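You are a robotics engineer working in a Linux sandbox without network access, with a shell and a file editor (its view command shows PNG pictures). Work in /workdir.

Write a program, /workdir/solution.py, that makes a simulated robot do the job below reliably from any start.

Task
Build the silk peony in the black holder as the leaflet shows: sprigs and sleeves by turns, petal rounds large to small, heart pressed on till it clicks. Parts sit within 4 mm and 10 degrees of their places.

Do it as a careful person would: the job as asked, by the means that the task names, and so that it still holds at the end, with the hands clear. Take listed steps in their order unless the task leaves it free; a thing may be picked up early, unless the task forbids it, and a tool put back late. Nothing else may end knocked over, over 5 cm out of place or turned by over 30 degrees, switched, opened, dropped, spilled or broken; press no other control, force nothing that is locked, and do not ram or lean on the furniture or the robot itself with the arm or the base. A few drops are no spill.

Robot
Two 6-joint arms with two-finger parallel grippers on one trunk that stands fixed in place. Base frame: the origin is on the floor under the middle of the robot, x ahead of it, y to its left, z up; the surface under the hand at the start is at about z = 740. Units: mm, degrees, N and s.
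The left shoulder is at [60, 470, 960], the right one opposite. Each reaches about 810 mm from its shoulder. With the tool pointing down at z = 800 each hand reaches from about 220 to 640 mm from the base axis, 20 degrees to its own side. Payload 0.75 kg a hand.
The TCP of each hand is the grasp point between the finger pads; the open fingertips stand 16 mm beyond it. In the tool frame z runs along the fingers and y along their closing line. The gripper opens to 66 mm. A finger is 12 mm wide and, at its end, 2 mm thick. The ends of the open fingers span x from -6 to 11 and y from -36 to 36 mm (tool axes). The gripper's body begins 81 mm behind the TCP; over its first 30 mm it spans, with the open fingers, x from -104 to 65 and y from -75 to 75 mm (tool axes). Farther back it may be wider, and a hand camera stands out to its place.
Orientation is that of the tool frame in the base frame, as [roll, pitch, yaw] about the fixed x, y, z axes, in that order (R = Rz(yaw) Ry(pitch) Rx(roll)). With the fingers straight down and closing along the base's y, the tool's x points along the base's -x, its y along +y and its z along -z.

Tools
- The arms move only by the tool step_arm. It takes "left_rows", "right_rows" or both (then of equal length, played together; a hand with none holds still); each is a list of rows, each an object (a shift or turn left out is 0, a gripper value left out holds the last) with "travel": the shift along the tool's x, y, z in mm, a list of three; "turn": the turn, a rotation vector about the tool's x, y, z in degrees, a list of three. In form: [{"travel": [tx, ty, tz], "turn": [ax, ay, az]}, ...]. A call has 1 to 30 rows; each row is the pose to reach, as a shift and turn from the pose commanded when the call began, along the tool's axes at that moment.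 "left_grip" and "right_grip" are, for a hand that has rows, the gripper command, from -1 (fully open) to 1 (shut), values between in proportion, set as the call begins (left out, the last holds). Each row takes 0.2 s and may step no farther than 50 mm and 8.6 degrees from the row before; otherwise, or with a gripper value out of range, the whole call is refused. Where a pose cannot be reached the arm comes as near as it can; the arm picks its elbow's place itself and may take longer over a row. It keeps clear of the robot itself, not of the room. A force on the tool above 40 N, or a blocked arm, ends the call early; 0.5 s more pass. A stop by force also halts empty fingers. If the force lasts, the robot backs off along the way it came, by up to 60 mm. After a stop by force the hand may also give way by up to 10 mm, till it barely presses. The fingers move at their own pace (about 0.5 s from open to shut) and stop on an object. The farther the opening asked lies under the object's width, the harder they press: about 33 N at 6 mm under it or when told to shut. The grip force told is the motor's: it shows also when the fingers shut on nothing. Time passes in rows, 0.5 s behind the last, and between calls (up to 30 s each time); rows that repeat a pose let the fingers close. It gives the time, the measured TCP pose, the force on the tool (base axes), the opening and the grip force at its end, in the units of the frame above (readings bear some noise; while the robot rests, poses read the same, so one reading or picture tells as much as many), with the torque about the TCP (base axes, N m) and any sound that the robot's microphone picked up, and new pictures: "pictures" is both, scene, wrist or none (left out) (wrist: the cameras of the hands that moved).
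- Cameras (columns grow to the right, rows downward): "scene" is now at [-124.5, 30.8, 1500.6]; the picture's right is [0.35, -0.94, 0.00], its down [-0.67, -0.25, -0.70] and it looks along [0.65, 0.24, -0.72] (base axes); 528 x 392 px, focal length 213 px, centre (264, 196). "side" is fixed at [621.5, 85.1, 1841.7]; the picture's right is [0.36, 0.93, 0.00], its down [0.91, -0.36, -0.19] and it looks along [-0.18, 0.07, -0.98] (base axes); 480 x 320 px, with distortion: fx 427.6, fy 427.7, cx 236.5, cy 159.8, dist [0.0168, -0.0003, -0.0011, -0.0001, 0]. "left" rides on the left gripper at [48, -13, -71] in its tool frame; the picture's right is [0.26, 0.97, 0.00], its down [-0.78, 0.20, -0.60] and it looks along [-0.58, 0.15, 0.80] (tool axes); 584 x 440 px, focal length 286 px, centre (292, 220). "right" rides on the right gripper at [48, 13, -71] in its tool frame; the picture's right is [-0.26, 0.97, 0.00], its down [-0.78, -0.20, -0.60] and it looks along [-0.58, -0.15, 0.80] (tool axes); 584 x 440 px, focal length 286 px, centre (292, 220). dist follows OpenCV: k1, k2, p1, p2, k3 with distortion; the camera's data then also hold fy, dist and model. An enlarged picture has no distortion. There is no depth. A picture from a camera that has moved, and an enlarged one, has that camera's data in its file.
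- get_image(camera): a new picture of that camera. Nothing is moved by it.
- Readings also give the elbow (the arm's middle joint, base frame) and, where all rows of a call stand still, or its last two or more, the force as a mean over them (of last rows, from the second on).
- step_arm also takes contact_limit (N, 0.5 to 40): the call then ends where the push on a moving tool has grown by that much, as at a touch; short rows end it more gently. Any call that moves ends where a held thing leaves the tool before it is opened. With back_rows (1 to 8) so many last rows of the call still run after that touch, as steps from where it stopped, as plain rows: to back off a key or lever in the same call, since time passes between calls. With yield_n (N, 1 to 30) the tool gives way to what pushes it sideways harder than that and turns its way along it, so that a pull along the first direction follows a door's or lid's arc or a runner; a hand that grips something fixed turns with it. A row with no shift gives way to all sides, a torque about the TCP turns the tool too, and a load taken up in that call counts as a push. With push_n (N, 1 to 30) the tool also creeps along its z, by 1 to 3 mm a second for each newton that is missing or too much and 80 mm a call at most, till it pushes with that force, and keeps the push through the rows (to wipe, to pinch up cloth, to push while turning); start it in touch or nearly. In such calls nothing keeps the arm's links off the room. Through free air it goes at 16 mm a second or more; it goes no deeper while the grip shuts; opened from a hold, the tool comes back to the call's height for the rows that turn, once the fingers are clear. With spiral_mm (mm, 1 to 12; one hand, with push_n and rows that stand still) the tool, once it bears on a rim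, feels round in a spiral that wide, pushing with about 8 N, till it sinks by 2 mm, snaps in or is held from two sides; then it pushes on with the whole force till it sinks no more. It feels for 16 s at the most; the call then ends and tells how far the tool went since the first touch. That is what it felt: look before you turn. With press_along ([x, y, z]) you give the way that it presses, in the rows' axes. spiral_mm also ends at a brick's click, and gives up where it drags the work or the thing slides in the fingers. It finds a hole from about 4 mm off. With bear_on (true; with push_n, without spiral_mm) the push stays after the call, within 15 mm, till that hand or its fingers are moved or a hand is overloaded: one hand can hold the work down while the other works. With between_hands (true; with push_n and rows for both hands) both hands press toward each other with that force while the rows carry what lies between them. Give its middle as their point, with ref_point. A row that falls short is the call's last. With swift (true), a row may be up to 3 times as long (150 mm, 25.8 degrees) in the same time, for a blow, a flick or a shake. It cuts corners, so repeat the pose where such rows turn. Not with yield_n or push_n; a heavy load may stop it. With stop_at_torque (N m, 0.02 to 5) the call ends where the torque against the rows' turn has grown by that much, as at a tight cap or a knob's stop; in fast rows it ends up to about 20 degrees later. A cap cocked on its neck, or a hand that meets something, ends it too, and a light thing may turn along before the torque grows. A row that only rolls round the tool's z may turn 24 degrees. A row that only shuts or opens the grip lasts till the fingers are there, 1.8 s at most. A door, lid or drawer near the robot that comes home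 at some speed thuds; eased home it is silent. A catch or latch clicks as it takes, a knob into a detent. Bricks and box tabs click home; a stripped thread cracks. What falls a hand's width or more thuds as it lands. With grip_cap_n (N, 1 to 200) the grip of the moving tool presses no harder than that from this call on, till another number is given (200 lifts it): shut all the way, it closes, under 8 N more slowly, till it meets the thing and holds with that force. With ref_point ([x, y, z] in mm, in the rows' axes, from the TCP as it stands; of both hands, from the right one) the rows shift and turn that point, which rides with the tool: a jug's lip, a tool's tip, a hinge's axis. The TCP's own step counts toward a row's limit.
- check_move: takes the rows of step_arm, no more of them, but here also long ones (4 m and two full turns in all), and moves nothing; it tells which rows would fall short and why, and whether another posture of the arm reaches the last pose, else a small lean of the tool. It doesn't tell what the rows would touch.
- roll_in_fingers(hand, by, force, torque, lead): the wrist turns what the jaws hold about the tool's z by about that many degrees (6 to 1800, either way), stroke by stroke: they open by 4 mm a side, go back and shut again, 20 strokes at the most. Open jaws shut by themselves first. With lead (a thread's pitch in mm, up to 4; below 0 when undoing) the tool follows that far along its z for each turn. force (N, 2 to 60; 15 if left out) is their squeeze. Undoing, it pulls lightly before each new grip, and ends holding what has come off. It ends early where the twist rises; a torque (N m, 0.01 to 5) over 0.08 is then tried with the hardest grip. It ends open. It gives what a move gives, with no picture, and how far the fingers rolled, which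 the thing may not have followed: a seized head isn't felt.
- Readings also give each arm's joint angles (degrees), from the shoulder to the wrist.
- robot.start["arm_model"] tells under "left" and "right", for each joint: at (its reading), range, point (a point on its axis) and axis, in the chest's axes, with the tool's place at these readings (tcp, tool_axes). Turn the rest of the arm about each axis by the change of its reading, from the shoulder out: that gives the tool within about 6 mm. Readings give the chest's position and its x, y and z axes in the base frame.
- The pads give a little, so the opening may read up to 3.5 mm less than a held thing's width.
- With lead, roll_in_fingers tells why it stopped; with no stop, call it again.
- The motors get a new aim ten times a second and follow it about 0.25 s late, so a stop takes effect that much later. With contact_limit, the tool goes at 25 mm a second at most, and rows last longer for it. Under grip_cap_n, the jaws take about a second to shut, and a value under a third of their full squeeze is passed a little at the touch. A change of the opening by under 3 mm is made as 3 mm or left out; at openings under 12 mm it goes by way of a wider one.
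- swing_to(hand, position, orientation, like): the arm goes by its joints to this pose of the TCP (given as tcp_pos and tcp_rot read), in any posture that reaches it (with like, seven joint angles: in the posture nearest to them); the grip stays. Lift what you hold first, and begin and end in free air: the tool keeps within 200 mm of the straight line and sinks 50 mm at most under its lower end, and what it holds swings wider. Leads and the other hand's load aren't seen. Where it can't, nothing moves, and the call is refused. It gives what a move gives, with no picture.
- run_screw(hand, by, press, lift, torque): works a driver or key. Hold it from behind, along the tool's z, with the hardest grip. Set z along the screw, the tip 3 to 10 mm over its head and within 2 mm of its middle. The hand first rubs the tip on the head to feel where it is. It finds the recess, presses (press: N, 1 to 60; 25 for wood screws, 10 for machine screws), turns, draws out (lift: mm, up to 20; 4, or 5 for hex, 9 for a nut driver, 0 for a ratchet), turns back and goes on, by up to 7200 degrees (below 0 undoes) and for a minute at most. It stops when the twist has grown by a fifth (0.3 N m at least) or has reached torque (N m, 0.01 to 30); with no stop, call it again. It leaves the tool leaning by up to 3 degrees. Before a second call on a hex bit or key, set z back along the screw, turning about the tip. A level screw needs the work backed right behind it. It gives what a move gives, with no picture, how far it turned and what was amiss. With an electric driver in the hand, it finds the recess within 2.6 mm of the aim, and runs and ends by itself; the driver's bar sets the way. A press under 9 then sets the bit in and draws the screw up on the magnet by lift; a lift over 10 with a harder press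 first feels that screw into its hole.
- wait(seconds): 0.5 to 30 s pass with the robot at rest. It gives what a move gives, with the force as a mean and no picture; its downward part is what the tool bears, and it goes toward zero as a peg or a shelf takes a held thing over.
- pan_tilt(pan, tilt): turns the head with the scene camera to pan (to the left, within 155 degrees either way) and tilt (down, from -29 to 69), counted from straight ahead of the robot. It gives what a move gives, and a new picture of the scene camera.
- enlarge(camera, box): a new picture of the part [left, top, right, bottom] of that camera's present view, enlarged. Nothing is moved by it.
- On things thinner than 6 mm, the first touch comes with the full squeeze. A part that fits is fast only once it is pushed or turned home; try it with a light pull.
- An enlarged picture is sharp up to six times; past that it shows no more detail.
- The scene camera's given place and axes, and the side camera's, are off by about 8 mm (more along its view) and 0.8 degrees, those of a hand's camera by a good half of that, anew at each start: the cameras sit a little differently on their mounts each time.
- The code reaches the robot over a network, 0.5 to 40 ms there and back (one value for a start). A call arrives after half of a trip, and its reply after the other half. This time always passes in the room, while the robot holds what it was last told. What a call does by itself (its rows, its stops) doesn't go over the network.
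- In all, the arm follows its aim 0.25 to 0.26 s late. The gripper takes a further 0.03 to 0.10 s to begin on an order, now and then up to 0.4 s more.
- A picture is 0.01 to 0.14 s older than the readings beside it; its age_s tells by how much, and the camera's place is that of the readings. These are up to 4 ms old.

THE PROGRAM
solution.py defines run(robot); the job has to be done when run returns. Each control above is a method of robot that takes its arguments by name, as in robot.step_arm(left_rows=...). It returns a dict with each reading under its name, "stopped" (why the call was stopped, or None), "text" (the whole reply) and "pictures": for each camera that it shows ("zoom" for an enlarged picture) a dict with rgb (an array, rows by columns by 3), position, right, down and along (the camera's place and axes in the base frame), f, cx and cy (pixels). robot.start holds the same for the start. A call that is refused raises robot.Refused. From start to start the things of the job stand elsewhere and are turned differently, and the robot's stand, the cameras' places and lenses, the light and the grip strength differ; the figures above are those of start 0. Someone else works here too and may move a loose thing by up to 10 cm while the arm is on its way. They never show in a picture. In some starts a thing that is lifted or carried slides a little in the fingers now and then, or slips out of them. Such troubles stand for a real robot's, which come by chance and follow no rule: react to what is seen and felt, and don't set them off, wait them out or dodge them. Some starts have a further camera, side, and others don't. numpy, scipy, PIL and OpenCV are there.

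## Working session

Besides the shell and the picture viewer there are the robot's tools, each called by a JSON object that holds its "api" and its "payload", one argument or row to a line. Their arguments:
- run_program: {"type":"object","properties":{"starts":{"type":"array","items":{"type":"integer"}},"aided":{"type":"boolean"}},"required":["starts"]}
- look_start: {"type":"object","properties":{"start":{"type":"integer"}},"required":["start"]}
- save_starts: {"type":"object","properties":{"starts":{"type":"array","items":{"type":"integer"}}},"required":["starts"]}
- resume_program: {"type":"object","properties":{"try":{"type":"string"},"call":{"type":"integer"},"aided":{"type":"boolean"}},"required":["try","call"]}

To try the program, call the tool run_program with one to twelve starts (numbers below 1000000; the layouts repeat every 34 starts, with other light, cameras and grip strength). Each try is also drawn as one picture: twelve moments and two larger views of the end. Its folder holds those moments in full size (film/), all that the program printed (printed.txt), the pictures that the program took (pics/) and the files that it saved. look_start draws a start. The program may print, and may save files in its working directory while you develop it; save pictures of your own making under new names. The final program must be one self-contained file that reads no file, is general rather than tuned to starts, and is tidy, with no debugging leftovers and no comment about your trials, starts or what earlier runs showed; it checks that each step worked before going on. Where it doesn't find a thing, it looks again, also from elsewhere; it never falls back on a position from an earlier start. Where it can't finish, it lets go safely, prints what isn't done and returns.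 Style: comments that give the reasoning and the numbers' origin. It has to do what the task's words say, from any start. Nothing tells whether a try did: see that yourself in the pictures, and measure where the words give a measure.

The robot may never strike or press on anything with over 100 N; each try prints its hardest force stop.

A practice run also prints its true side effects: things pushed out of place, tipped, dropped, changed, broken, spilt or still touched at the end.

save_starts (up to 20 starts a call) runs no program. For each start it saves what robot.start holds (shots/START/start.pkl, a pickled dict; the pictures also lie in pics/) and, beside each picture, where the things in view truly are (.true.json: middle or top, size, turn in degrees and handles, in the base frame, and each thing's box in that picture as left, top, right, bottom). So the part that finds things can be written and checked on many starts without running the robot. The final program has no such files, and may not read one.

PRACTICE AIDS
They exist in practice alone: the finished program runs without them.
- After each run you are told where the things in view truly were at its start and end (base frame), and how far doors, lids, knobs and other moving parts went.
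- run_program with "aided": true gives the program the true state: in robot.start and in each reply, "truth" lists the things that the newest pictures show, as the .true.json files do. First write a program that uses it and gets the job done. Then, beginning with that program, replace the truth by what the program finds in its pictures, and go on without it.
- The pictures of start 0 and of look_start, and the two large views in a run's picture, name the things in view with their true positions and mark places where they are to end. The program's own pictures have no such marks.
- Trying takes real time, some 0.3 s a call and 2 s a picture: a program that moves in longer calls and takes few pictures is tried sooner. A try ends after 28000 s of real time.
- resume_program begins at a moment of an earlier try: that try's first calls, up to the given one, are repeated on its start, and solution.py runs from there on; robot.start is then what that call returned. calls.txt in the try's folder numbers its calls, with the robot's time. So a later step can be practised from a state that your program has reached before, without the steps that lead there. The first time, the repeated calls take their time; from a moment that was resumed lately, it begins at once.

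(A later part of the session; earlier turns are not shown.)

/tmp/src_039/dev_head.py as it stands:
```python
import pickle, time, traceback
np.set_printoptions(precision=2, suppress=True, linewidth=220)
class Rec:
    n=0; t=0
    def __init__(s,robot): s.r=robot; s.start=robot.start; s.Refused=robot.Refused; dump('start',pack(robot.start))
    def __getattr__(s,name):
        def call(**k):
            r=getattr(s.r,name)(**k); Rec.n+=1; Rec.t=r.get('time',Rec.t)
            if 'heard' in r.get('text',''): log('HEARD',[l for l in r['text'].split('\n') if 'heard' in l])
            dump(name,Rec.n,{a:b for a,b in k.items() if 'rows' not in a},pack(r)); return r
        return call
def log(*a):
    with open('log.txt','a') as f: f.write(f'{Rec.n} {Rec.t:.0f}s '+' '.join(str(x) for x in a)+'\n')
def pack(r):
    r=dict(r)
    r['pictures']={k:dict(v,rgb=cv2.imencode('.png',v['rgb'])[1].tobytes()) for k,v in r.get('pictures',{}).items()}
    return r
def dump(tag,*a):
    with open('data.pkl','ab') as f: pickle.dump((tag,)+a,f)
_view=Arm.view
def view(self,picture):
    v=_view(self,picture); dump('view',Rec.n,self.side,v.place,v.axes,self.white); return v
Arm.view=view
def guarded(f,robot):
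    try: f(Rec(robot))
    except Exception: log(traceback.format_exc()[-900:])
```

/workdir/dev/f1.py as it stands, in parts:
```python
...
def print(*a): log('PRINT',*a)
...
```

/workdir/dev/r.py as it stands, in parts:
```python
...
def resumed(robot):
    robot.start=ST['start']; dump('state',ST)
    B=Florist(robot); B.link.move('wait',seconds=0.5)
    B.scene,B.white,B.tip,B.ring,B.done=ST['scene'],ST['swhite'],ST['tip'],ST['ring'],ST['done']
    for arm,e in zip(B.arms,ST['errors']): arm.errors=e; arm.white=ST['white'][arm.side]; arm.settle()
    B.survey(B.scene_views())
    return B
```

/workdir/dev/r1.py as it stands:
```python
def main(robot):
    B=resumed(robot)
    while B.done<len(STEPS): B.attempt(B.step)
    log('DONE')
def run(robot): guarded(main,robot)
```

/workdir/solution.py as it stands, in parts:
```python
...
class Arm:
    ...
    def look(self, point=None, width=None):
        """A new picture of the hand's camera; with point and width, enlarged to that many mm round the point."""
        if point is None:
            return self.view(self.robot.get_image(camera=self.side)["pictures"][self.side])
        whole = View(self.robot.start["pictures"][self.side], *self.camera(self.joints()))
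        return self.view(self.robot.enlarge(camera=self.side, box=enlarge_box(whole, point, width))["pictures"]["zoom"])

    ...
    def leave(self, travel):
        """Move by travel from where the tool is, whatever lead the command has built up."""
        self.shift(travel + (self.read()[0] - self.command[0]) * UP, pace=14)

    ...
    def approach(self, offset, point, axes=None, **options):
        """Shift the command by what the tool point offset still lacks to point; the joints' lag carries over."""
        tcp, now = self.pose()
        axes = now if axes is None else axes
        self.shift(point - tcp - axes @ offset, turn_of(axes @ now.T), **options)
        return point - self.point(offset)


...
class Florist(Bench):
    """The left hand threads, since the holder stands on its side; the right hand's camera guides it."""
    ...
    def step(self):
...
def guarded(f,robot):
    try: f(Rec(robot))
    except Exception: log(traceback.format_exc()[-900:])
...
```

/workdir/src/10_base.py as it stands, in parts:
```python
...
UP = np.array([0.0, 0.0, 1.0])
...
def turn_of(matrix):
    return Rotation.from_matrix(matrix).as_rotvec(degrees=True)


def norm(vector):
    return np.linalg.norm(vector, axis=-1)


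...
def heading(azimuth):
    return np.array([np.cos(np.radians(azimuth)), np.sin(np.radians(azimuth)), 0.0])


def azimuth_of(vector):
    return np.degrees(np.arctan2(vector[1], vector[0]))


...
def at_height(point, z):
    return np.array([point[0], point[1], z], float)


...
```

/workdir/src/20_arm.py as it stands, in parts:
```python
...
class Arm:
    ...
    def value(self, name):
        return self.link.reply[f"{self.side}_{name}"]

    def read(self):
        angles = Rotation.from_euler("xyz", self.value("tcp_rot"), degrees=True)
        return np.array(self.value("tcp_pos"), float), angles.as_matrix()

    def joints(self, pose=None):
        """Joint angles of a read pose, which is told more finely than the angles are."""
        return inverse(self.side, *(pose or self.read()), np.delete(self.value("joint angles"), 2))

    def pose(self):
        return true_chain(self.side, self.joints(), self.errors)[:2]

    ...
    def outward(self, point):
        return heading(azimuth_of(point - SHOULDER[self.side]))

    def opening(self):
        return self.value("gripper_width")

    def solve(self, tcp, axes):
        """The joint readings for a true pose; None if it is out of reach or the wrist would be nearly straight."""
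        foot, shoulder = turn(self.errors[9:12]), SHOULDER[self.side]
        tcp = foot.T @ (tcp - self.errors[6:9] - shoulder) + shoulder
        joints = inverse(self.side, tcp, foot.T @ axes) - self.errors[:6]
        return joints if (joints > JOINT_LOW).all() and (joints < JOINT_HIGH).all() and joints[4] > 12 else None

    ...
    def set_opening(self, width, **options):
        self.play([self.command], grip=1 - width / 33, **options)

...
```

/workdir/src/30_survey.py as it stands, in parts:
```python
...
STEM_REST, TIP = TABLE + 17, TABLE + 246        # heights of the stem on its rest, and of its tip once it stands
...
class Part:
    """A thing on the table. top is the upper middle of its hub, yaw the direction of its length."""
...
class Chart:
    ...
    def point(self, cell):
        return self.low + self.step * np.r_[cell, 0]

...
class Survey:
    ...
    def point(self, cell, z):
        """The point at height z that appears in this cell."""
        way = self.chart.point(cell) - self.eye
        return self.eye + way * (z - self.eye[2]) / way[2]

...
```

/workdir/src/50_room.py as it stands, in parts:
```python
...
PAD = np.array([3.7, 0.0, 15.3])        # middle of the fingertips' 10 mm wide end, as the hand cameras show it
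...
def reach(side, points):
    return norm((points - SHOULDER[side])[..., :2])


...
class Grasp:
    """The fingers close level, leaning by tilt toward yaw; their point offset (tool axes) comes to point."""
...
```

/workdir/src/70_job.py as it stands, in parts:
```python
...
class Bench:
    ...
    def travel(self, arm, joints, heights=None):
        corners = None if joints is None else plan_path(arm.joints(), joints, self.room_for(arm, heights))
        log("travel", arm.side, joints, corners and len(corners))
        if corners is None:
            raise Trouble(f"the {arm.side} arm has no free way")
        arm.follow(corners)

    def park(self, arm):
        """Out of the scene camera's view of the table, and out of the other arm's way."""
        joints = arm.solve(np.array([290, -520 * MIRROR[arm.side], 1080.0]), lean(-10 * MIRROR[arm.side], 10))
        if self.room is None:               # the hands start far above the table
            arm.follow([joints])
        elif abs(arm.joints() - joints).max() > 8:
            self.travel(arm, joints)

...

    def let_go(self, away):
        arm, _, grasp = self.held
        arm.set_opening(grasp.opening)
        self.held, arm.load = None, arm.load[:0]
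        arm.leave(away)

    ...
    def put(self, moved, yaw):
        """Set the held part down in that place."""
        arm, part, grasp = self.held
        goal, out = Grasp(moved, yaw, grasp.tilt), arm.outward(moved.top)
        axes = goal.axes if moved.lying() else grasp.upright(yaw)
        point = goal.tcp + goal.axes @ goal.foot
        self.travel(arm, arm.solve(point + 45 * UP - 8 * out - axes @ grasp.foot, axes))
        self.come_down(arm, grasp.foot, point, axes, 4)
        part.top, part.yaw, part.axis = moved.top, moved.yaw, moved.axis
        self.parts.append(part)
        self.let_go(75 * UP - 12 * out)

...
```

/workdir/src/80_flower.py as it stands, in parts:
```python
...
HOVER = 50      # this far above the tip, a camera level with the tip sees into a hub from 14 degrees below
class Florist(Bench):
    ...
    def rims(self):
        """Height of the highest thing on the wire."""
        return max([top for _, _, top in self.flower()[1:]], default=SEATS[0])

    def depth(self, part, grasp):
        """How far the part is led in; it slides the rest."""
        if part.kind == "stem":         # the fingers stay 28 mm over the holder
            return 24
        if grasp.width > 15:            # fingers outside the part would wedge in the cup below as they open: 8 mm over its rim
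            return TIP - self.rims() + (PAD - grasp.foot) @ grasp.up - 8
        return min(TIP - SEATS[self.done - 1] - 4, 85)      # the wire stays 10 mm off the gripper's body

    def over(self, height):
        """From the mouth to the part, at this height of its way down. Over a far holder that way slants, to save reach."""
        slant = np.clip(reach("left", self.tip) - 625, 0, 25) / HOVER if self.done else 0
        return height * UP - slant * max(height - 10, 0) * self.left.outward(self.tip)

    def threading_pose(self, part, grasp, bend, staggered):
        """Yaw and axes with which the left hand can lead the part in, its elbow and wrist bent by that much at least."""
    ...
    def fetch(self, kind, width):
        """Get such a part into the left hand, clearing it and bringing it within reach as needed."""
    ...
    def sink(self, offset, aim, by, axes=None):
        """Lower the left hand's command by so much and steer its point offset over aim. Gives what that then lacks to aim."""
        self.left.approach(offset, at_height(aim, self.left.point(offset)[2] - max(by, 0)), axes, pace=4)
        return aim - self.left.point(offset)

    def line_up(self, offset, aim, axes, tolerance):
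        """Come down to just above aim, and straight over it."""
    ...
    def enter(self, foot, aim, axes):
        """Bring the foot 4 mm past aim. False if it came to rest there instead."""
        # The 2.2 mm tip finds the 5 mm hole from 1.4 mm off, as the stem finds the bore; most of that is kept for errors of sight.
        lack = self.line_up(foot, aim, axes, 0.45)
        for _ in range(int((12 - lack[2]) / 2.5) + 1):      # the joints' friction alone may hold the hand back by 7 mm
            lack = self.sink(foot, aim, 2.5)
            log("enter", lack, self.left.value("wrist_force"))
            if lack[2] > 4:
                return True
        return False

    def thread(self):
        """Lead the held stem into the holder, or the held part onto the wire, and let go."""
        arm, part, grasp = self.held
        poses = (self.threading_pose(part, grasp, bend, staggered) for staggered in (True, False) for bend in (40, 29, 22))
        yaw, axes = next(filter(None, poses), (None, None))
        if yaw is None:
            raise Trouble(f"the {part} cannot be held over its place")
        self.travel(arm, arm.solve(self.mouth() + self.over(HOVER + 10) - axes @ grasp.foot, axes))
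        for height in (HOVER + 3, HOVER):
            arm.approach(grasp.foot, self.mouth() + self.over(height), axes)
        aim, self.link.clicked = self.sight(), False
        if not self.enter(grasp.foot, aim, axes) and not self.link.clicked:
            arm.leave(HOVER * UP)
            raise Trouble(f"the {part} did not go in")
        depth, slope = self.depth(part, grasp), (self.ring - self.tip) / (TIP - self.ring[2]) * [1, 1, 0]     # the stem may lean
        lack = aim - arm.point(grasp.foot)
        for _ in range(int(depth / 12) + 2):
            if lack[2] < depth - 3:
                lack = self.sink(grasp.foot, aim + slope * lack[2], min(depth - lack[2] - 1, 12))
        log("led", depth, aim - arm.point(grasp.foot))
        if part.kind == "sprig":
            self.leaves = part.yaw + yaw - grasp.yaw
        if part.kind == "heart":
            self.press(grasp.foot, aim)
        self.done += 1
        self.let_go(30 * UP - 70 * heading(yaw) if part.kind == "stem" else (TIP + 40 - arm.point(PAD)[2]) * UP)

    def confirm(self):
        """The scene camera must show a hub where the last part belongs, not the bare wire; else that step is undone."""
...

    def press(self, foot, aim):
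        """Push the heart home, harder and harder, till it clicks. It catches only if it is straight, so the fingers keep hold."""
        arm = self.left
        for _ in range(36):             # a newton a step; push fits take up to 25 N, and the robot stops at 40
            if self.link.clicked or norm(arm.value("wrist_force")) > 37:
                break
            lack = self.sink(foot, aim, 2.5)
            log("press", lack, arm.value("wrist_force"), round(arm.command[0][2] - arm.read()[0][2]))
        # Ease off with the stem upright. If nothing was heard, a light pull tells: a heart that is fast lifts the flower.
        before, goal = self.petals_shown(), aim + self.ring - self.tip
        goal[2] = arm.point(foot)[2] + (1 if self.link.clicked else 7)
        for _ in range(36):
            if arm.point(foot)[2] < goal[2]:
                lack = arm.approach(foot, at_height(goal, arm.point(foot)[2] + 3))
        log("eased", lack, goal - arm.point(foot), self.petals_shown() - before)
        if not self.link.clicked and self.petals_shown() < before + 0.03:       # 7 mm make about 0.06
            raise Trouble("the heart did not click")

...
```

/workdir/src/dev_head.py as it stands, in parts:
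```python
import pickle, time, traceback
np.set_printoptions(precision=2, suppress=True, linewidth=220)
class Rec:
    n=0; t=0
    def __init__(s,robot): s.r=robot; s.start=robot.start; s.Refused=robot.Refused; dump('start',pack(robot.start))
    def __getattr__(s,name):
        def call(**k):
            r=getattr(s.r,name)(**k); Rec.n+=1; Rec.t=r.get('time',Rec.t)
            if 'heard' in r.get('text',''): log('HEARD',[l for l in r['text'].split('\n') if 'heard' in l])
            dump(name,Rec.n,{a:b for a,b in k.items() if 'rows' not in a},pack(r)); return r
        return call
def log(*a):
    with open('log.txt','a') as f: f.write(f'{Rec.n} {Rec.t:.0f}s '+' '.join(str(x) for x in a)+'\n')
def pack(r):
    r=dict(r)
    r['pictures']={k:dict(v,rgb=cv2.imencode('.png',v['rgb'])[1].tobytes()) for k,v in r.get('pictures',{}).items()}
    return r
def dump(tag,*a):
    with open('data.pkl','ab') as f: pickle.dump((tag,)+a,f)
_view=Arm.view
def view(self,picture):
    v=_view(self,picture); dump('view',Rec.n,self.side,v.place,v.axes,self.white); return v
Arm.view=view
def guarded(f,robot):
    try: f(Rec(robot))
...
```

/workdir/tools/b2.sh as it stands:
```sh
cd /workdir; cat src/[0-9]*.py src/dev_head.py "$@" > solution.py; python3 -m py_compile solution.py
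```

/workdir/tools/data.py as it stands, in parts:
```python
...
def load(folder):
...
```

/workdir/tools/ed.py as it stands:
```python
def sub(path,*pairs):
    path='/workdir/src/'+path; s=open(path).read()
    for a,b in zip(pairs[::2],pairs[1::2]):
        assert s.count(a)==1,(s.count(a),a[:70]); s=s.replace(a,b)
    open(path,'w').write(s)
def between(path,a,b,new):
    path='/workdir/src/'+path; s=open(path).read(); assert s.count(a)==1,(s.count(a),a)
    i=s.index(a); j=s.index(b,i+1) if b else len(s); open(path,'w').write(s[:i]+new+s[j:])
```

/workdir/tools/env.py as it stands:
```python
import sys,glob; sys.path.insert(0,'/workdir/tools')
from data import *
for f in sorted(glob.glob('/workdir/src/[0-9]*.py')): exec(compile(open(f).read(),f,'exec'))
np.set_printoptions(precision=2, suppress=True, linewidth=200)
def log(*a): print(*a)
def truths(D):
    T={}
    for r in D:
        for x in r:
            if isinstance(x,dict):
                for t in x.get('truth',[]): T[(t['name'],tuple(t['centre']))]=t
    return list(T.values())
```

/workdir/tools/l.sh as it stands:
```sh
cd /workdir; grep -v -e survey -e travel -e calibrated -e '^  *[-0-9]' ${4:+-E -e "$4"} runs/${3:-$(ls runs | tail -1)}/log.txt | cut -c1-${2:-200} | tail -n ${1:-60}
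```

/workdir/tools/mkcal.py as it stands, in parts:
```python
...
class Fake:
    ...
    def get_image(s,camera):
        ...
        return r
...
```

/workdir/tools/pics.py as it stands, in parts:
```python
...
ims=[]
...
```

```bash
cd /workdir; cat > /tmp/e.py <<'E'
exec(open('/workdir/tools/ed.py').read())
sub('80_flower.py',"self.press(grasp.foot, aim)","self.press(grasp.foot, aim, axes)",
'''    def press(self, foot, aim):
        """Push the heart home, harder and harder, till it clicks. It catches only if it is straight, so the fingers keep hold."""
''','''    def press(self, foot, aim, axes):
        """Push the heart home, harder and harder, till it clicks.

        It catches only if it is straight, so the fingers keep hold, and the soft wrist is turned against the load."""
''',
"""            lack = self.sink(foot, aim, 2.5)
            log("press", lack, arm.value("wrist_force"), round(arm.command[0][2] - arm.read()[0][2]))""",
"""            lack = self.sink(foot, aim, 2.5, axes)
            log("press", lack, arm.value("wrist_force"), round(arm.command[0][2] - arm.read()[0][2]), turn_of(arm.pose()[1] @ axes.T))""",
"at_height(goal, arm.point(foot)[2] + 3))","at_height(goal, arm.point(foot)[2] + 3), axes)",
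"""        slant = np.clip(reach("left", self.tip) - 625, 0, 25) / HOVER if self.done else 0
""","""        slant = np.clip((reach("left", self.tip) - 625) / HOVER, 0, 0.33) if self.done else 0      # more would turn the elbow back
""",
"""        if grasp.width > 15:            # fingers outside the part would wedge in the cup below as they open: 8 mm over its rim
            return TIP - self.rims() + (PAD - grasp.foot) @ grasp.up - 8
""","""        if grasp.width > 15:            # fingers outside the part would wedge in the cup below as they open: 12 mm over its rim
            return TIP - self.rims() + (PAD - grasp.foot) @ grasp.up - 12
""",
"""            if lack[2] > 4:
                return True
""","""            if lack[2] > 4:
                return norm(lack[:2]) < 3       # else it has slid down beside the wire
""",
"""        self.let_go(30 * UP - 70 * heading(yaw) if part.kind == "stem" else (TIP + 40 - arm.point(PAD)[2]) * UP)
""","""        if part.kind == "stem":
            self.let_go(grasp.opening, 30 * UP - 70 * heading(yaw))
        else:
            self.let_go(grasp.width + (6 if grasp.width > 15 else 8), (TIP + 40 - arm.point(PAD)[2]) * UP)
""")
sub('70_job.py','''    def let_go(self, away):
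        arm, _, grasp = self.held
        arm.set_opening(grasp.opening)
''','''    def let_go(self, opening, away):
        arm = self.held[0]
        arm.set_opening(opening)
        log("opened", opening, arm.opening(), arm.value("grip_force"))
        if arm.opening() < opening - 1:     # wedged in a cup, which would come along
            arm.set_opening(arm.opening() - 3.5)
''',"self.let_go(75 * UP - 12 * out)","self.let_go(grasp.opening, 75 * UP - 12 * out)")
E
python3 /tmp/e.py; python3 - <<'E'
exec(open('/workdir/tools/env.py').read())
import pickle,collections
C=collections.Counter()
for r in sorted(glob.glob('/workdir/runs/051*'))[:5]:
    with open(r+'/data.pkl','rb') as f:
        while True:
            try: rec=pickle.load(f)
            except EOFError: break
            if rec[0]=='step_arm':
                for s in('left','right'):
                    g=rec[2].get(s+'_grip')
                    if g is not None and g<1: C[round((1-g)*33),round(rec[3][s+'_gripper_width']-(1-g)*33,1)]+=1
print(sorted(C.items()))
E
python3 tools/resume.py 051_start130 16; sh tools/b2.sh dev/r.py dev/r1.py
```

```text
[((18, -0.4), 1), ((18, -0.3), 3), ((18, -0.2), 5), ((18, 0.0), 1), ((18, 0.1), 1), ((18, 0.2), 3), ((18, 0.5), 7), ((21, -0.5), 1), ((21, -0.3), 4), ((21, -0.2), 3), ((21, -0.1), 4), ((21, 0.0), 11), ((21, 0.1), 12), ((21, 0.2), 7), ((21, 0.4), 7), ((21, 0.5), 7), ((21, 0.6), 5), ((21, 0.8), 5), ((21, 1.0), 1), ((21, 1.1), 3), ((22, -1.2), 1), ((22, -1.1), 1), ((22, -0.6), 6), ((22, -0.5), 5), ((22, -0.4), 5), ((22, -0.2), 18), ((22, 0.0), 7), ((22, 0.1), 9), ((22, 0.2), 5), ((22, 0.3), 3), ((22, 0.5), 3), ((22, 0.6), 2), ((22, 0.8), 1), ((22, 2.5), 1), ((24, -1.8), 1), ((24, -1.4), 1), ((24, -0.5), 1), ((24, -0.3), 7), ((24, -0.2), 7), ((24, -0.1), 2), ((24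, 0.0), 1), ((24, 0.1), 3), ((24, 0.2), 1), ((24, 0.4), 6), ((24, 0.5), 11), ((24, 0.6), 1), ((24, 0.7), 1), ((24, 0.8), 3), ((24, 1.0), 3), ((24, 1.2), 6), ((27, -0.5), 3), ((27, -0.4), 5), ((27, -0.3), 2), ((27, -0.2), 3), ((27, -0.1), 2), ((27, 0.1), 1), ((27, 0.3), 1), ((27, 0.5), 1), ((27, 0.6), 1), ((30, -0.4), 3), ((30, -0.2), 1), ((30, -0.1), 1), ((30, 0.0), 10), ((30, 0.2), 1), ((30, 0.3), 1), ((30, 0.5), 1), ((30, 1.3), 1), ((31, np.float64(0.0)), 7), ((32, np.float64(-0.2)), 1), ((32, np.float64(0.0)), 2), ((34, np.float64(0.0)), 2), ((36, -0.5), 2), ((36, -0.3), 3), ((36, -0.2), 2), ((36, -0.1), 1), ((36, 0.0), 1), ((36, 0.2), 1), ((37, np.float64(0.0)), 1), ((54, -0.4), 2), ((54, -0.3), 3), ((54, -0.2), 3), ((54, 0.0), 7), ((54, 0.2), 1), ((54, 0.4), 1), ((54, 0.6), 1), ((66, -0.5), 13), ((66, -0.4), 5), ((66, -0.3), 3), ((66, -0.2), 1), ((66, -0.1), 27), ((66, 0.0), 65)]
051_start130 call 1084
```

```bash
cd /workdir; python3 - <<'E'
exec(open('/workdir/tools/ed.py').read())
sub('70_job.py','''        log("opened", opening, arm.opening(), arm.value("grip_force"))
        if arm.opening() < opening - 1:     # wedged in a cup, which would come along
            arm.set_opening(arm.opening() - 3.5)
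''','''        log("opened", opening, arm.opening())
''')
E
sh tools/b2.sh dev/r.py dev/r1.py
```

```text
(no output)
```

{"api": "resume_program", "payload": {
  "try": "051_start130",
  "call": 1084
}}

```text
start 130: the program ran to its end; ended at 1639 s after 102 calls; force stops 1, the hardest at 40 N; side effects: none; picture: runs/052_start130/film.png
truly, at the start (base frame, mm): stem holder middle [595.0, 99.0, 760.0], turned -66.0 degrees; flower stem middle [358.0, 202.0, 757.0], turned 180.0 degrees; leaf sprig middle [412.0, -223.0, 746.0], turned 90.0 degrees; stem sleeve middle [440.0, 79.0, 751.0], turned 93.0 degrees; leaf sprig middle [473.0, -219.0, 746.0], turned 94.0 degrees; stem sleeve middle [327.0, -55.0, 751.0], turned 111.0 degrees; leaf sprig middle [636.0, -153.0, 746.0], turned -50.0 degrees; stem sleeve middle [330.0, -357.0, 751.0], turned 110.0 degrees; calyx middle [476.0, -206.0, 753.0], turned -37.0 degrees; petal round middle [752.0, 436.0, 747.0], turned 136.0 degrees; petal round middle [482.0, 285.0, 751.0], turned 132.0 degrees; petal round middle [476.0, 447.0, 754.0], turned 133.0 degrees; petal round middle [622.0, 271.0, 754.0], turned 100.0 degrees; petal round middle [627.0, -33.0, 753.0], turned 15.0 degrees; petal round middle [437.0, -62.0, 752.0], turned 61.0 degrees; petal round middle [527.0, -46.0, 750.0], turned -63.0 degrees
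truly, at the end (base frame, mm): stem holder middle [595.0, 99.0, 760.0], turned -66.0 degrees; flower stem middle [595.0, 99.0, 868.0], turned -78.0 degrees; leaf sprig middle [595.0, 99.0, 818.0], turned 122.0 degrees; stem sleeve middle [595.0, 99.0, 832.0], turned 114.0 degrees; leaf sprig middle [595.0, 99.0, 849.0], turned -6.0 degrees; stem sleeve middle [595.0, 99.0, 863.0], turned 137.0 degrees; leaf sprig middle [595.0, 99.0, 879.0], turned -107.0 degrees; calyx middle [595.0, 99.0, 910.0], turned -1.0 degrees; petal round middle [595.0, 99.0, 923.0], turned 101.0 degrees; petal round middle [595.0, 99.0, 935.0], turned 130.0 degrees; petal round middle [595.0, 99.0, 945.0], turned 118.0 degrees; petal round middle [595.0, 99.0, 953.0], turned 72.0 degrees; petal round middle [595.0, 99.0, 959.0], turned 51.0 degrees; petal round middle [595.0, 99.0, 965.0], turned 77.0 degrees; petal round middle [595.0, 99.0, 971.0], turned -65.0 degrees; stamen ring middle [595.0, 99.0, 976.0], turned 25.0 degrees
```

```bash
cd /workdir; sh tools/l.sh 70 150 "" watching
```

```text
18 1557s outline heart [ 322.42 -171.35  753.64] [0.02 0.01 1.  ] 0.14594295801038443
18 1557s inspect heart [ 322.42 -171.35  753.64] [ 0.2  -2.03 -2.36] 0.14594295801038443
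25 1564s down [ 0.4   0.89 -0.47] [-0.04  0.19  0.07] [2.7 4.8 3.6 5.9 5.  4.9 5.7]
26 1565s gripped heart 14.6 -82.69839574776151 37 [-0.61  0.   -0.8 ] [14.28 -0.   23.75]
31 1572s watch [(10, 260), (80, 230)]
37 1582s sight heart mouth [-7.58  3.43  0.66] 0.09 end [-0.76 -0.61  0.57] 0.17
44 1591s above 1 [ 0.22  0.21 -1.42]
45 1592s enter [0.01 0.39 0.68] [3.8, -3.2, 6.0]
46 1592s enter [ 0.35 -0.16  4.09] [4.1, -3.0, 4.2]
46 1592s led 3.129272650757681 [ 0.35 -0.16  4.09]
47 1593s press [ 0.62 -0.12  6.87] [-15.2, 11.2, -4.0] 8 [-0.22 -0.02  0.1 ]
48 1594s press [ 0.52 -0.02  6.97] [-11.9, 7.9, 0.1] 6 [-0.22 -0.02  0.1 ]
49 1594s press [-0.69  0.26  6.97] [-14.3, 9.5, -0.3] 3 [ 0.09 -0.27 -0.31]
50 1595s press [-0.97  0.46  6.96] [0.8, -1.4, 5.7] 1 [-0.16 -0.2  -0.08]
51 1596s press [-2.02  1.34  7.12] [9.0, -6.9, 11.9] -2 [-0.4  -0.52 -0.07]
52 1596s press [-0.7   0.47  7.25] [0.3, 0.0, 9.1] -4 [-0.22 -0.28 -0.08]
53 1597s press [-0.6   0.37  7.25] [7.4, -5.8, 13.8] -7 [-0.22 -0.28 -0.08]
54 1598s press [-0.7   0.06  7.28] [8.9, -5.1, 14.4] -9 [-0.21 -0.26  0.42]
55 1599s press [ 0.3  -0.23  7.39] [-2.2, 1.8, 11.1] -11 [ 0.03 -0.08  0.07]
56 1599s press [ 0.4  -0.12  7.39] [-5.5, 4.1, 9.8] -14 [ 0.03 -0.09 -0.03]
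57 1600s press [ 0.16 -0.    7.28] [5.6, -4.2, 15.3] -17 [-0.03 -0.17 -0.02]
58 1601s press [-0.7   0.98  7.34] [10.7, -7.6, 18.9] -19 [-0.28 -0.48 -0.01]
59 1602s press [0.45 1.23 7.34] [-5.8, 3.3, 12.9] -21 [-0.34 -0.18 -0.09]
60 1602s press [-0.73 -0.29  7.24] [6.9, -5.9, 20.3] -24 [-0.28 -0.11 -0.1 ]
61 1603s press [-1.24 -0.94  7.37] [2.4, -2.3, 19.1] -26 [ 0.03 -0.35 -0.1 ]
62 1604s press [-1.08 -0.31  7.47] [-1.4, 2.6, 17.0] -29 [-0.28 -0.22  0.36]
63 1604s press [0.3  0.04 8.08] [5.5, -4.4, 22.5] -31 [-0.16 -0.06  0.16]
64 1605s press [-0.1   0.08  8.17] [3.4, -2.3, 21.8] -33 [-0.03 -0.3  -0.06]
65 1606s press [-0.02  0.26  8.28] [-5.0, 4.1, 17.8] -35 [ 0.03 -0.35 -0.1 ]
66 1607s press [0.5  0.93 8.24] [-3.9, 2.3, 19.6] -38 [-0.35 -0.05 -0.15]
67 1607s press [0.5  1.03 8.44] [3.3, -2.2, 23.7] -40 [-0.35 -0.05 -0.15]
68 1608s press [-0.05  0.34 10.96] [-9.9, 6.4, 17.3] -40 [-0.16  0.05 -0.19]
69 1609s HEARD ['heard: snap']
69 1609s press [-1.69 -1.65 13.  ] [7.2, -5.5, 27.1] -41 [ 0.22 -0.24  0.07]
97 1628s eased [ 0.63  0.49 -1.88] [ 0.63  0.49 -4.6 ] 0.06235990037359901
98 1628s opened 22 21.7
102 1639s confirm ('heart', 0) 18.0
102 1639s DONE
```

```bash
cd /workdir; for r in 043 044 045 046 047 048 049; do echo "== $r"; grep -n "def press" -A24 runs/${r}_start11/solution.py | md5sum; grep -E "gripped heart|HEARD|TROUBLE|DONE|eased" runs/${r}_start11/log.txt | tail -4 | cut -c1-140; done; grep "def press" -A32 runs/045_start11/solution.py | cut -c1-170; grep -E "press" runs/045_start11/log.txt | head -40 | cut -c1-120 | awk 'NR%3==0'
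```

```text
== 043
36a0d29209dd557419ec03e635f9e792  -
132 1834s TROUBLE the place for the heart is not in sight
155 1864s TROUBLE the place for the heart is not in sight
190 1903s gripped heart 14.8 -73.23591155200941 30 [-0.5   0.   -0.86] [11.39 -0.   24.41]
201 1920s TROUBLE the place for the heart is not in sight
== 044
36a0d29209dd557419ec03e635f9e792  -
189 1854s TROUBLE the heart did not click
248 1902s TROUBLE the heart did not click
301 1946s TROUBLE the heart did not click
355 1990s TROUBLE the heart did not click
== 045
36a0d29209dd557419ec03e635f9e792  -
== 046
36a0d29209dd557419ec03e635f9e792  -
== 047
36a0d29209dd557419ec03e635f9e792  -
61 1868s released [('flower stem', [455.0, 14.0, 868.0], 0), ('stamen ring', [456.0, 13.0, 977.0], 7), ('flower heart', [462.0, -2.0, 986.0]
== 048
36a0d29209dd557419ec03e635f9e792  -
26 1688s gripped heart 14.8 20.162473001335826 18 [-0.31  0.   -0.95] [ 8.23 -0.   25.28]
51 1722s gripped heart 14.8 -62.426493567751805 30 [-0.51  0.   -0.86] [10.45  0.   23.54]
105 1774s HEARD ['heard: snap']
== 049
08e6d3654d3e9b66075979aaeb144c0d  -
49 1721s gripped heart 14.8 -62.426493567751805 30 [-0.5   0.   -0.87] [11.15 -0.   25.52]
90 1763s HEARD ['heard: snap']
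131 1791s eased [ 0.31  0.02 -0.2 ] [ 0.31  0.02 -2.47] 0.10698163138231631
137 1801s DONE
    def press(self):
        """The heart slides on by 7 mm of its 11. Shut fingers push it the rest, harder and harder, till it clicks."""
        arm, (aim, axes) = self.left, self.last_entry
        corner = PAD + [np.clip(-30 * axes[2, 0], -4.5, 4.5), 0, 0]      # the lowest edge of the leaning fingertips
        aim = aim + (HUB_HEIGHT["heart"] - 6) * UP
        arm.set_opening(0, grip_cap_n=200)
        self.travel(arm, arm.solve(aim + HOVER * UP - axes @ corner, axes))
        self.line_up(corner, aim, axes, 0.8)
        for count in range(30):
            lack = self.sink(corner, aim, 2.5)
            log("press", lack, arm.value("wrist_force"), arm.command[0][2] - arm.read()[0][2])
            clicked = "click" in self.link.reply["text"]
            if clicked or lack[2] > 10 or norm(arm.value("wrist_force")) > 37:      # it has slid off, or the robot would stop
                break
        arm.leave(HOVER * UP)
        if not clicked:
            raise Trouble("the heart did not click")

    def set_down(self):
        """Put what a hand holds on the nearest free place."""
        arm, part, grasp = self.held
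        place = self.free_place(arm, part, grasp, lambda moved: True, True)
        if place is None:
            raise Trouble(f"there is no place to put the {part} down")
        self.put(*place)

    def recover(self):
        """Get the hands clear and see anew how things stand."""
        for arm in self.arms:
            if not (self.holds() and arm is self.held[0]):
                arm.load = arm.load[:0]
                if arm.opening() < 15:
                    arm.set_opening(22)
```

```bash
cd /workdir; grep -B3 -A3 "released" runs/047_start11/solution.py | cut -c1-220 | head -20; cat > dev/x1.py <<'E'
def tr(B,tag):
    r=B.robot.get_image(camera='right')
    log(tag,[(t['name'][:9],t['centre'],{k:v for k,v in t.items() if 'tilt' in k or 'lean' in k}) for t in r.get('truth',[]) if t['name'] in('flower heart','flower stem')])
    B.right.look(B.tip+3*UP,50)
def press(self,foot,aim,axes):
    arm=self.left
    for _ in range(4): lack=self.sink(foot,aim,2.5,axes)
    log('seated',lack,arm.value('wrist_force')); tr(self,'held')
    arm.set_opening(22); tr(self,'free')
    corner=PAD+[4.5,0,0]; goal=aim+8*UP
    arm.leave(22*UP); arm.approach(corner,goal+20*UP,axes)
    arm.set_opening(12)
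    for h in (12,8,5,3): lack=self.sink(corner,goal,arm.point(corner)[2]-goal[2]-h,axes)
    for _ in range(8):
        if norm(lack[:2])<0.6: break
        lack=self.sink(corner,goal,0.5)
    log('over',lack); tr(self,'over')
    for k in range(36):
        if self.link.clicked or norm(arm.value("wrist_force"))>37 or lack[2]>6: break
        lack=self.sink(corner,goal,2.5,axes)
        log('press',lack,arm.value('wrist_force'),arm.opening())
        if k%6==5: tr(self,'pressing')
    tr(self,'end')
    for _ in range(36):
        if arm.point(corner)[2]<goal[2]+4: arm.approach(corner,at_height(goal,arm.point(corner)[2]+3),axes)
    tr(self,'eased')
Florist.press=press
def main(robot):
    B=resumed(robot); B.step(); log('DONE')
def run(robot): guarded(main,robot)
E
sh tools/b2.sh dev/r.py dev/x1.py
```

```text
        if arm.point(g.offset)[2]>g.point[2]+9: break
    shot('pulled')
    B.line_up(g.offset,at_height(B.tip,g.point[2]+1),g.axes,1); shot('lowered')
    arm.set_opening(30); arm.leave(50*UP); shot('released')
def run(robot): guarded(main,robot)
```

{"api": "resume_program", "payload": {
  "try": "051_start130",
  "call": 1084,
  "aided": true
}}

```text
start 130: the program ran to its end; ended at 1636 s after 102 calls; force stops 0; side effects: none; picture: runs/053_start130/film.png
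truly, at the start (base frame, mm): stem holder middle [595.0, 99.0, 760.0], turned -66.0 degrees; flower stem middle [358.0, 202.0, 757.0], turned 180.0 degrees; leaf sprig middle [412.0, -223.0, 746.0], turned 90.0 degrees; stem sleeve middle [440.0, 79.0, 751.0], turned 93.0 degrees; leaf sprig middle [473.0, -219.0, 746.0], turned 94.0 degrees; stem sleeve middle [327.0, -55.0, 751.0], turned 111.0 degrees; leaf sprig middle [636.0, -153.0, 746.0], turned -50.0 degrees; stem sleeve middle [330.0, -357.0, 751.0], turned 110.0 degrees; calyx middle [476.0, -206.0, 753.0], turned -37.0 degrees; petal round middle [752.0, 436.0, 747.0], turned 136.0 degrees; petal round middle [482.0, 285.0, 751.0], turned 132.0 degrees; petal round middle [476.0, 447.0, 754.0], turned 133.0 degrees; petal round middle [622.0, 271.0, 754.0], turned 100.0 degrees; petal round middle [627.0, -33.0, 753.0], turned 15.0 degrees; petal round middle [437.0, -62.0, 752.0], turned 61.0 degrees; petal round middle [527.0, -46.0, 750.0], turned -63.0 degrees
truly, at the end (base frame, mm): stem holder middle [595.0, 99.0, 760.0], turned -66.0 degrees; leaf sprig middle [596.0, 97.0, 818.0], turned 123.0 degrees; leaf sprig middle [596.0, 96.0, 849.0], turned -5.0 degrees; stem sleeve middle [596.0, 95.0, 863.0], turned 138.0 degrees; leaf sprig middle [597.0, 95.0, 879.0], turned -107.0 degrees; petal round middle [597.0, 93.0, 923.0], turned 101.0 degrees; petal round middle [597.0, 93.0, 935.0], turned 131.0 degrees; petal round middle [598.0, 93.0, 945.0], turned 119.0 degrees; petal round middle [598.0, 93.0, 953.0], turned 72.0 degrees; petal round middle [598.0, 92.0, 959.0], turned 51.0 degrees; petal round middle [598.0, 92.0, 965.0], turned 77.0 degrees; petal round middle [598.0, 92.0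, 971.0], turned -64.0 degrees; stamen ring middle [598.0, 92.0, 976.0], turned 26.0 degrees; flower heart middle [598.0, 92.0, 988.0], turned 72.0 degrees; iron handle middle [429.0, -496.0, 757.0], turned -90.0 degrees; iron handle middle [429.0, -551.0, 757.0], turned -90.0 degrees
```

```bash
cd /workdir; sh tools/l.sh 60 170 "" watching; python3 tools/pics.py $(ls runs | tail -1) 4 0.55 right 40-140 1.4
```

```text
18 1557s outline heart [ 322.48 -171.52  753.55] [ 0.01 -0.    1.  ] 0.1455061534249919
18 1557s inspect heart [ 322.48 -171.52  753.55] [ 0.25 -2.2  -2.45] 0.1455061534249919
26 1564s down [0.03 0.01 0.93] [-0.02 -0.14 -0.18] [2.8 3.4 3.6 6.  4.6 4.4 4.2 3.7]
27 1565s gripped heart 14.6 -82.69839574776151 37 [-0.6  0.  -0.8] [11.8  -0.   23.34]
32 1573s watch [(10, 260), (80, 230)]
38 1585s sight heart mouth [-7.32  3.65  0.76] 0.13 end [-1.65  0.07  0.45] 0.21
58 1603s above 13 [-0.81 -0.17  0.16]
59 1604s enter [ 0.19 -0.46  4.7 ] [7.4, -4.9, 5.3]
59 1604s led 1.294558059185249 [ 0.19 -0.46  4.7 ]
63 1607s seated [-0.91  0.72  6.98] [4.5, -5.2, 7.3]
64 1607s held [('flower st', [592.0, 100.0, 868.0], {'tilt': 2}), ('flower he', [588.0, 102.0, 988.0], {'tilt': 1})]
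67 1608s free [('flower st', [591.0, 101.0, 868.0], {'tilt': 2}), ('flower he', [586.0, 103.0, 988.0], {'tilt': 2})]
79 1617s over [-0.   -0.13  0.15]
80 1617s over [('flower st', [591.0, 101.0, 868.0], {'tilt': 2}), ('flower he', [586.0, 104.0, 988.0], {'tilt': 3})]
82 1618s press [ 0.37 -0.66 -0.03] [-0.8, 0.8, 1.8] 12.3
83 1618s press [ 2.18 -2.16  1.76] [-8.7, 5.9, -2.3] 11.6
84 1619s press [ 1.6  -2.02  7.49] [-15.0, 10.9, -4.3] 11.6
85 1619s end [('flower st', [597.0, 96.0, 868.0], {'tilt': 2}), ('flower he', [598.0, 92.0, 988.0], {'tilt': 2})]
96 1626s eased [('flower st', [597.0, 96.0, 868.0], {'tilt': 2}), ('flower he', [598.0, 92.0, 988.0], {'tilt': 2})]
98 1626s opened 22 21.6
102 1636s confirm ('heart', 0) 11.0
102 1636s DONE
10
```

View /workdir/view/a.png

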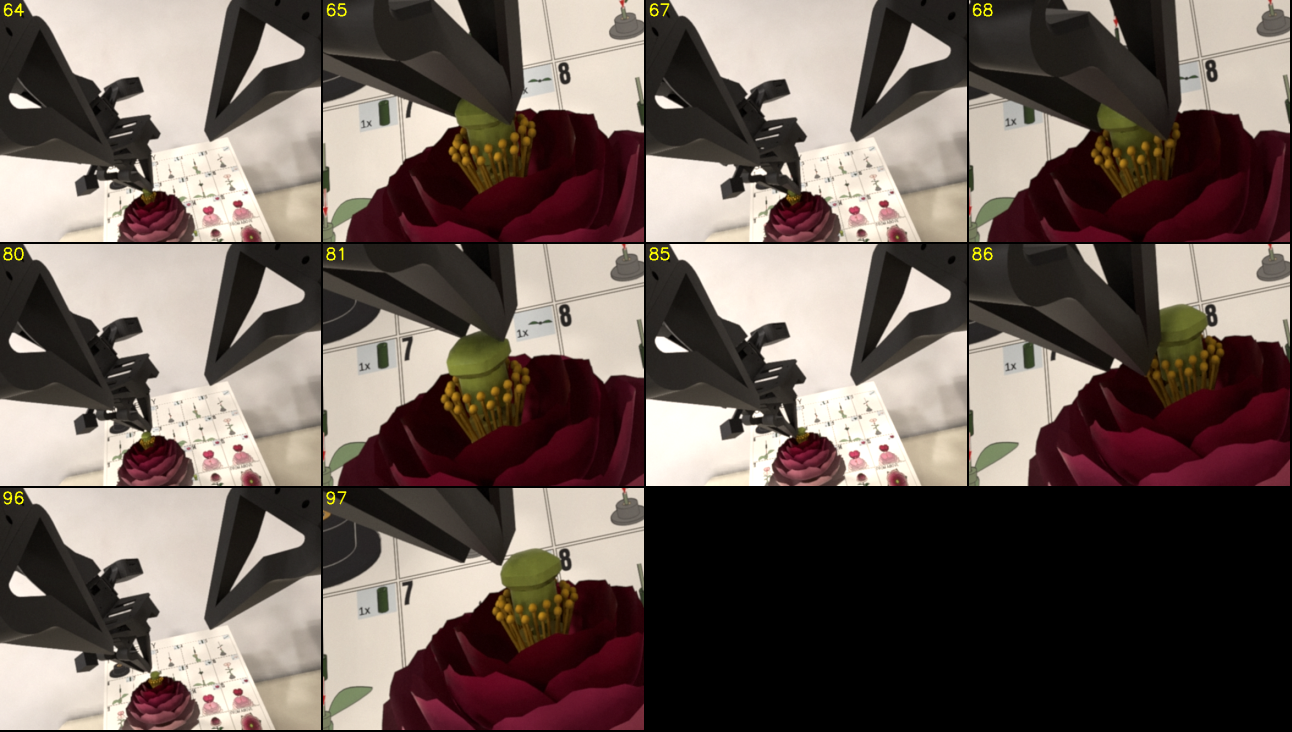

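```bash
cd /workdir; cat > dev/x1.py <<'E'
def tr(B,tag):
    r=B.robot.get_image(camera='right')
    log(tag,[(t['name'][:9],t['centre'],{k:v for k,v in t.items() if 'tilt' in k or 'lean' in k}) for t in r.get('truth',[]) if t['name'] in('flower heart','flower stem')])
    B.right.look(B.tip+3*UP,60)
def press(self,foot,aim,axes):
    arm=self.left
    for _ in range(3): lack=self.sink(foot,aim,2.5,axes)
    for _ in range(5): lack=self.sink(foot,aim+(self.ring-self.tip)*[1,1,0],0,axes)
    log('seated',lack,arm.value('wrist_force')); tr(self,'held')
    self.tip=at_height(self.ring,TIP)
Florist.press=press
def push(self):
    arm,heart=self.left,Part('heart',self.tip)
    grasp=Grasp(heart,0,77.6); grasp.foot=np.array([12,0,1.3])-9.5*grasp.up
    yaw,axes=next(filter(None,(self.threading_pose(heart,grasp,bend,False) for bend in (40,29,22))))
    log('yaw',yaw,azimuth_of(arm.outward(self.tip)))
    arm.set_opening(8)
    self.travel(arm,arm.solve(self.tip+self.over(HOVER+10)-axes@grasp.foot,axes))
    self.travel(self.right,self.watch)
    lack=self.line_up(grasp.foot,self.tip+4*UP,axes,1)
    log('over',lack,arm.joints()); tr(self,'over')
    for k in range(40):
        if self.link.clicked or norm(arm.value("wrist_force"))>37 or lack[2]>10: break
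        lack=self.sink(grasp.foot,self.tip,2.5,axes)
        log('press',lack,arm.value('wrist_force'),arm.opening())
        if k%6==5: tr(self,'pressing')
    tr(self,'end')
    for _ in range(36):
        if arm.point(grasp.foot)[2]<TIP+6: arm.approach(grasp.foot,at_height(self.tip,arm.point(grasp.foot)[2]+3),axes)
    tr(self,'eased')
    arm.leave(HOVER*UP)
def main(robot):
    B=resumed(robot); B.fetch('heart',0); B.thread(); B.watch=B.right.joints(); tr(B,'free'); B.park(B.right); push(B); B.confirm(); log('DONE')
def run(robot): guarded(main,robot)
E
sh tools/b2.sh dev/r.py dev/x1.py
```

```text
(no output)
```

{"api": "resume_program", "payload": {
  "try": "051_start130",
  "call": 1084,
  "aided": true
}}

```text
start 130: the program ran to its end; ended at 1679 s after 160 calls; force stops 0; side effects: peony heart is still touched; picture: runs/054_start130/film.png
truly, at the start (base frame, mm): stem holder middle [595.0, 99.0, 760.0], turned -66.0 degrees; flower stem middle [358.0, 202.0, 757.0], turned 180.0 degrees; leaf sprig middle [412.0, -223.0, 746.0], turned 90.0 degrees; stem sleeve middle [440.0, 79.0, 751.0], turned 93.0 degrees; leaf sprig middle [473.0, -219.0, 746.0], turned 94.0 degrees; stem sleeve middle [327.0, -55.0, 751.0], turned 111.0 degrees; leaf sprig middle [636.0, -153.0, 746.0], turned -50.0 degrees; stem sleeve middle [330.0, -357.0, 751.0], turned 110.0 degrees; calyx middle [476.0, -206.0, 753.0], turned -37.0 degrees; petal round middle [752.0, 436.0, 747.0], turned 136.0 degrees; petal round middle [482.0, 285.0, 751.0], turned 132.0 degrees; petal round middle [476.0, 447.0, 754.0], turned 133.0 degrees; petal round middle [622.0, 271.0, 754.0], turned 100.0 degrees; petal round middle [627.0, -33.0, 753.0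], turned 15.0 degrees; petal round middle [437.0, -62.0, 752.0], turned 61.0 degrees; petal round middle [527.0, -46.0, 750.0], turned -63.0 degrees
truly, at the end (base frame, mm): stem holder middle [595.0, 99.0, 760.0], turned -66.0 degrees; leaf sprig middle [595.0, 100.0, 818.0], turned 123.0 degrees; leaf sprig middle [594.0, 101.0, 849.0], turned -4.0 degrees; leaf sprig middle [594.0, 101.0, 879.0], turned -106.0 degrees; petal round middle [594.0, 102.0, 923.0], turned 102.0 degrees; petal round middle [594.0, 102.0, 935.0], turned 132.0 degrees; petal round middle [594.0, 102.0, 945.0], turned 119.0 degrees; petal round middle [594.0, 102.0, 953.0], turned 73.0 degrees; petal round middle [593.0, 102.0, 959.0], turned 52.0 degrees; petal round middle [594.0, 102.0, 965.0], turned 77.0 degrees; petal round middle [594.0, 102.0, 971.0], turned -63.0 degrees; stamen ring middle [594.0, 102.0, 976.0], turned 26.0 degrees; flower heart middle [594.0, 101.0, 986.0], turned 71.0 degrees; leaflet middle [818.0, 69.0, 873.0], turned -90.0 degrees; stem rest middle [358.0, 230.0, 750.0], turned 180.0 degrees; small parts board middle [357.0, -122.0, 747.0], turned -88.0 degrees
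```

```bash
cd /workdir; sh tools/l.sh 60 170 "" "watching|outline|inspect"; python3 tools/pics.py $(ls runs | tail -1) 4 0.55 right 66-190 1.4
```

```text
79 1630s over [('flower st', [595.0, 99.0, 868.0], {'tilt': 0}), ('flower he', [595.0, 99.0, 988.0], {'tilt': 0})]
81 1630s press [ 0.2  -0.01 -4.18] [-4.1, 2.0, 2.1] 7.3
82 1631s press [ 0.04 -0.14 -2.18] [-2.0, 0.5, 3.4] 7.3
83 1632s press [-0.57  0.05  0.14] [-1.3, 0.6, 3.5] 7.3
84 1633s press [-1.15  0.05  1.38] [3.4, -1.2, 3.9] 7.3
85 1633s press [0.27 0.7  1.9 ] [5.0, -1.8, 5.2] 7.5
86 1634s press [0.23 0.58 2.  ] [7.7, -2.9, 7.4] 7.5
87 1634s pressing [('flower st', [595.0, 99.0, 868.0], {'tilt': 0}), ('flower he', [594.0, 99.0, 988.0], {'tilt': 0})]
89 1635s press [0.1  0.43 2.11] [6.1, -1.6, 7.4] 7.5
90 1636s press [0.02 0.4  2.02] [8.6, -4.8, 9.6] 7.5
91 1636s press [0.44 0.15 2.09] [6.4, -2.0, 9.7] 7.5
92 1637s press [0.44 0.15 2.09] [4.5, -2.4, 10.1] 7.5
93 1638s press [-0.54 -0.36  2.11] [1.0, -0.6, 11.5] 7.6
94 1638s press [-0.45 -0.24  1.99] [-1.6, -0.5, 10.9] 7.7
95 1638s pressing [('flower st', [595.0, 99.0, 868.0], {'tilt': 0}), ('flower he', [594.0, 100.0, 988.0], {'tilt': 1})]
97 1639s press [-0.72 -0.23  2.01] [-0.8, 0.4, 12.4] 7.7
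98 1640s press [0.19 0.16 2.11] [-0.8, 1.1, 14.2] 7.6
99 1641s press [0.91 0.82 2.4 ] [-6.1, 2.5, 14.3] 7.7
100 1642s press [0.68 0.7  2.51] [-5.4, 3.1, 14.7] 7.7
101 1642s press [-0.23  0.12  2.79] [-6.6, 2.2, 15.6] 7.9
102 1643s press [-0.47  0.05  2.67] [-0.2, 1.3, 16.9] 7.9
103 1643s pressing [('flower st', [595.0, 99.0, 868.0], {'tilt': 0}), ('flower he', [594.0, 99.0, 987.0], {'tilt': 4})]
105 1644s press [-0.53 -0.01  2.69] [-2.1, 0.9, 18.8] 7.9
106 1644s press [-0.85  0.17  2.71] [0.6, -0.6, 19.4] 7.9
107 1645s press [-1.51  0.13  2.76] [4.4, -1.6, 20.2] 7.9
108 1646s press [-0.52  0.34  4.63] [4.1, -1.7, 20.7] 8.2
109 1647s press [-0.33  0.33  4.64] [7.8, -4.5, 22.4] 8.2
110 1647s press [-0.24  0.34  4.63] [6.1, -2.7, 23.7] 8.2
111 1647s pressing [('flower st', [594.0, 100.0, 868.0], {'tilt': 1}), ('flower he', [593.0, 100.0, 986.0], {'tilt': 6})]
113 1648s press [-0.56  0.21  4.65] [6.8, -3.5, 24.7] 8.2
114 1649s press [0.46 0.36 4.82] [0.7, -1.4, 24.5] 8.2
115 1650s press [0.37 0.07 4.82] [2.5, -2.7, 25.8] 8.2
116 1650s press [ 0.13 -0.16  4.72] [-1.3, 0.5, 28.1] 8.2
117 1651s press [ 0.03 -0.23  4.72] [-0.2, -0.5, 28.8] 8.2
118 1652s press [-0.36 -0.3   4.73] [2.2, -0.6, 28.5] 8.2
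119 1652s pressing [('flower he', [593.0, 101.0, 986.0], {'tilt': 6})]
121 1653s press [-0.2  -0.23  4.64] [-3.2, 2.5, 28.7] 8.2
122 1653s press [-0.18 -0.11  4.72] [-7.3, 1.9, 29.0] 8.2
123 1654s press [-0.31 -0.03  4.74] [-6.0, 3.7, 31.4] 8.2
124 1655s press [-0.24  0.16  4.74] [-10.2, 4.7, 31.6] 8.4
125 1656s press [-0.03  0.07  4.83] [-12.3, 6.4, 32.0] 8.4
126 1656s press [0.1  0.46 4.81] [-13.4, 6.0, 31.5] 8.4
127 1656s pressing [('flower he', [593.0, 100.0, 986.0], {'tilt': 7})]
129 1657s press [-0.01  0.56  4.81] [-15.6, 7.5, 32.4] 8.4
130 1658s press [-0.23  0.52  4.82] [-15.4, 6.8, 34.5] 8.4
131 1658s end [('flower he', [593.0, 100.0, 986.0], {'tilt': 7})]
160 1679s                              ~~~~^^^
  File "solution.py", line 1732, in push
    if arm.point(grasp.foot)[2]<TIP+6: arm.approach(grasp.foot,at_height(self.tip,arm.point(grasp.foot)[2]+3),axes)
                                       ~~~~~~~~~~~~^^^^^^^^^^^^^^^^^^^^^^^^^^^^^^^^^^^^^^^^^^^^^^^^^^^^^^^^^^^^^^^^
  File "solution.py", line 316, in approach
    self.shift(point - tcp - axes @ offset, turn_of(axes @ now.T), **options)
    ~~~~~~~~~~^^^^^^^^^^^^^^^^^^^^^^^^^^^^^^^^^^^^^^^^^^^^^^^^^^^^^^^^^^^^^^^
  File "solution.py", line 303, in shift
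    self.play(poses, **options)
    ~~~~~~~~~^^^^^^^^^^^^^^^^^^
  File "solution.py", line 271, in play
    raise Trouble(f"the {self.side} arm stopped short: {reply['stopped'] or 'out of reach'}")
<run_path>.Trouble: the left arm stopped short: stopped in row 1 (left hand): the held thing left the tool; the commanded pose is now the measured one

16
```

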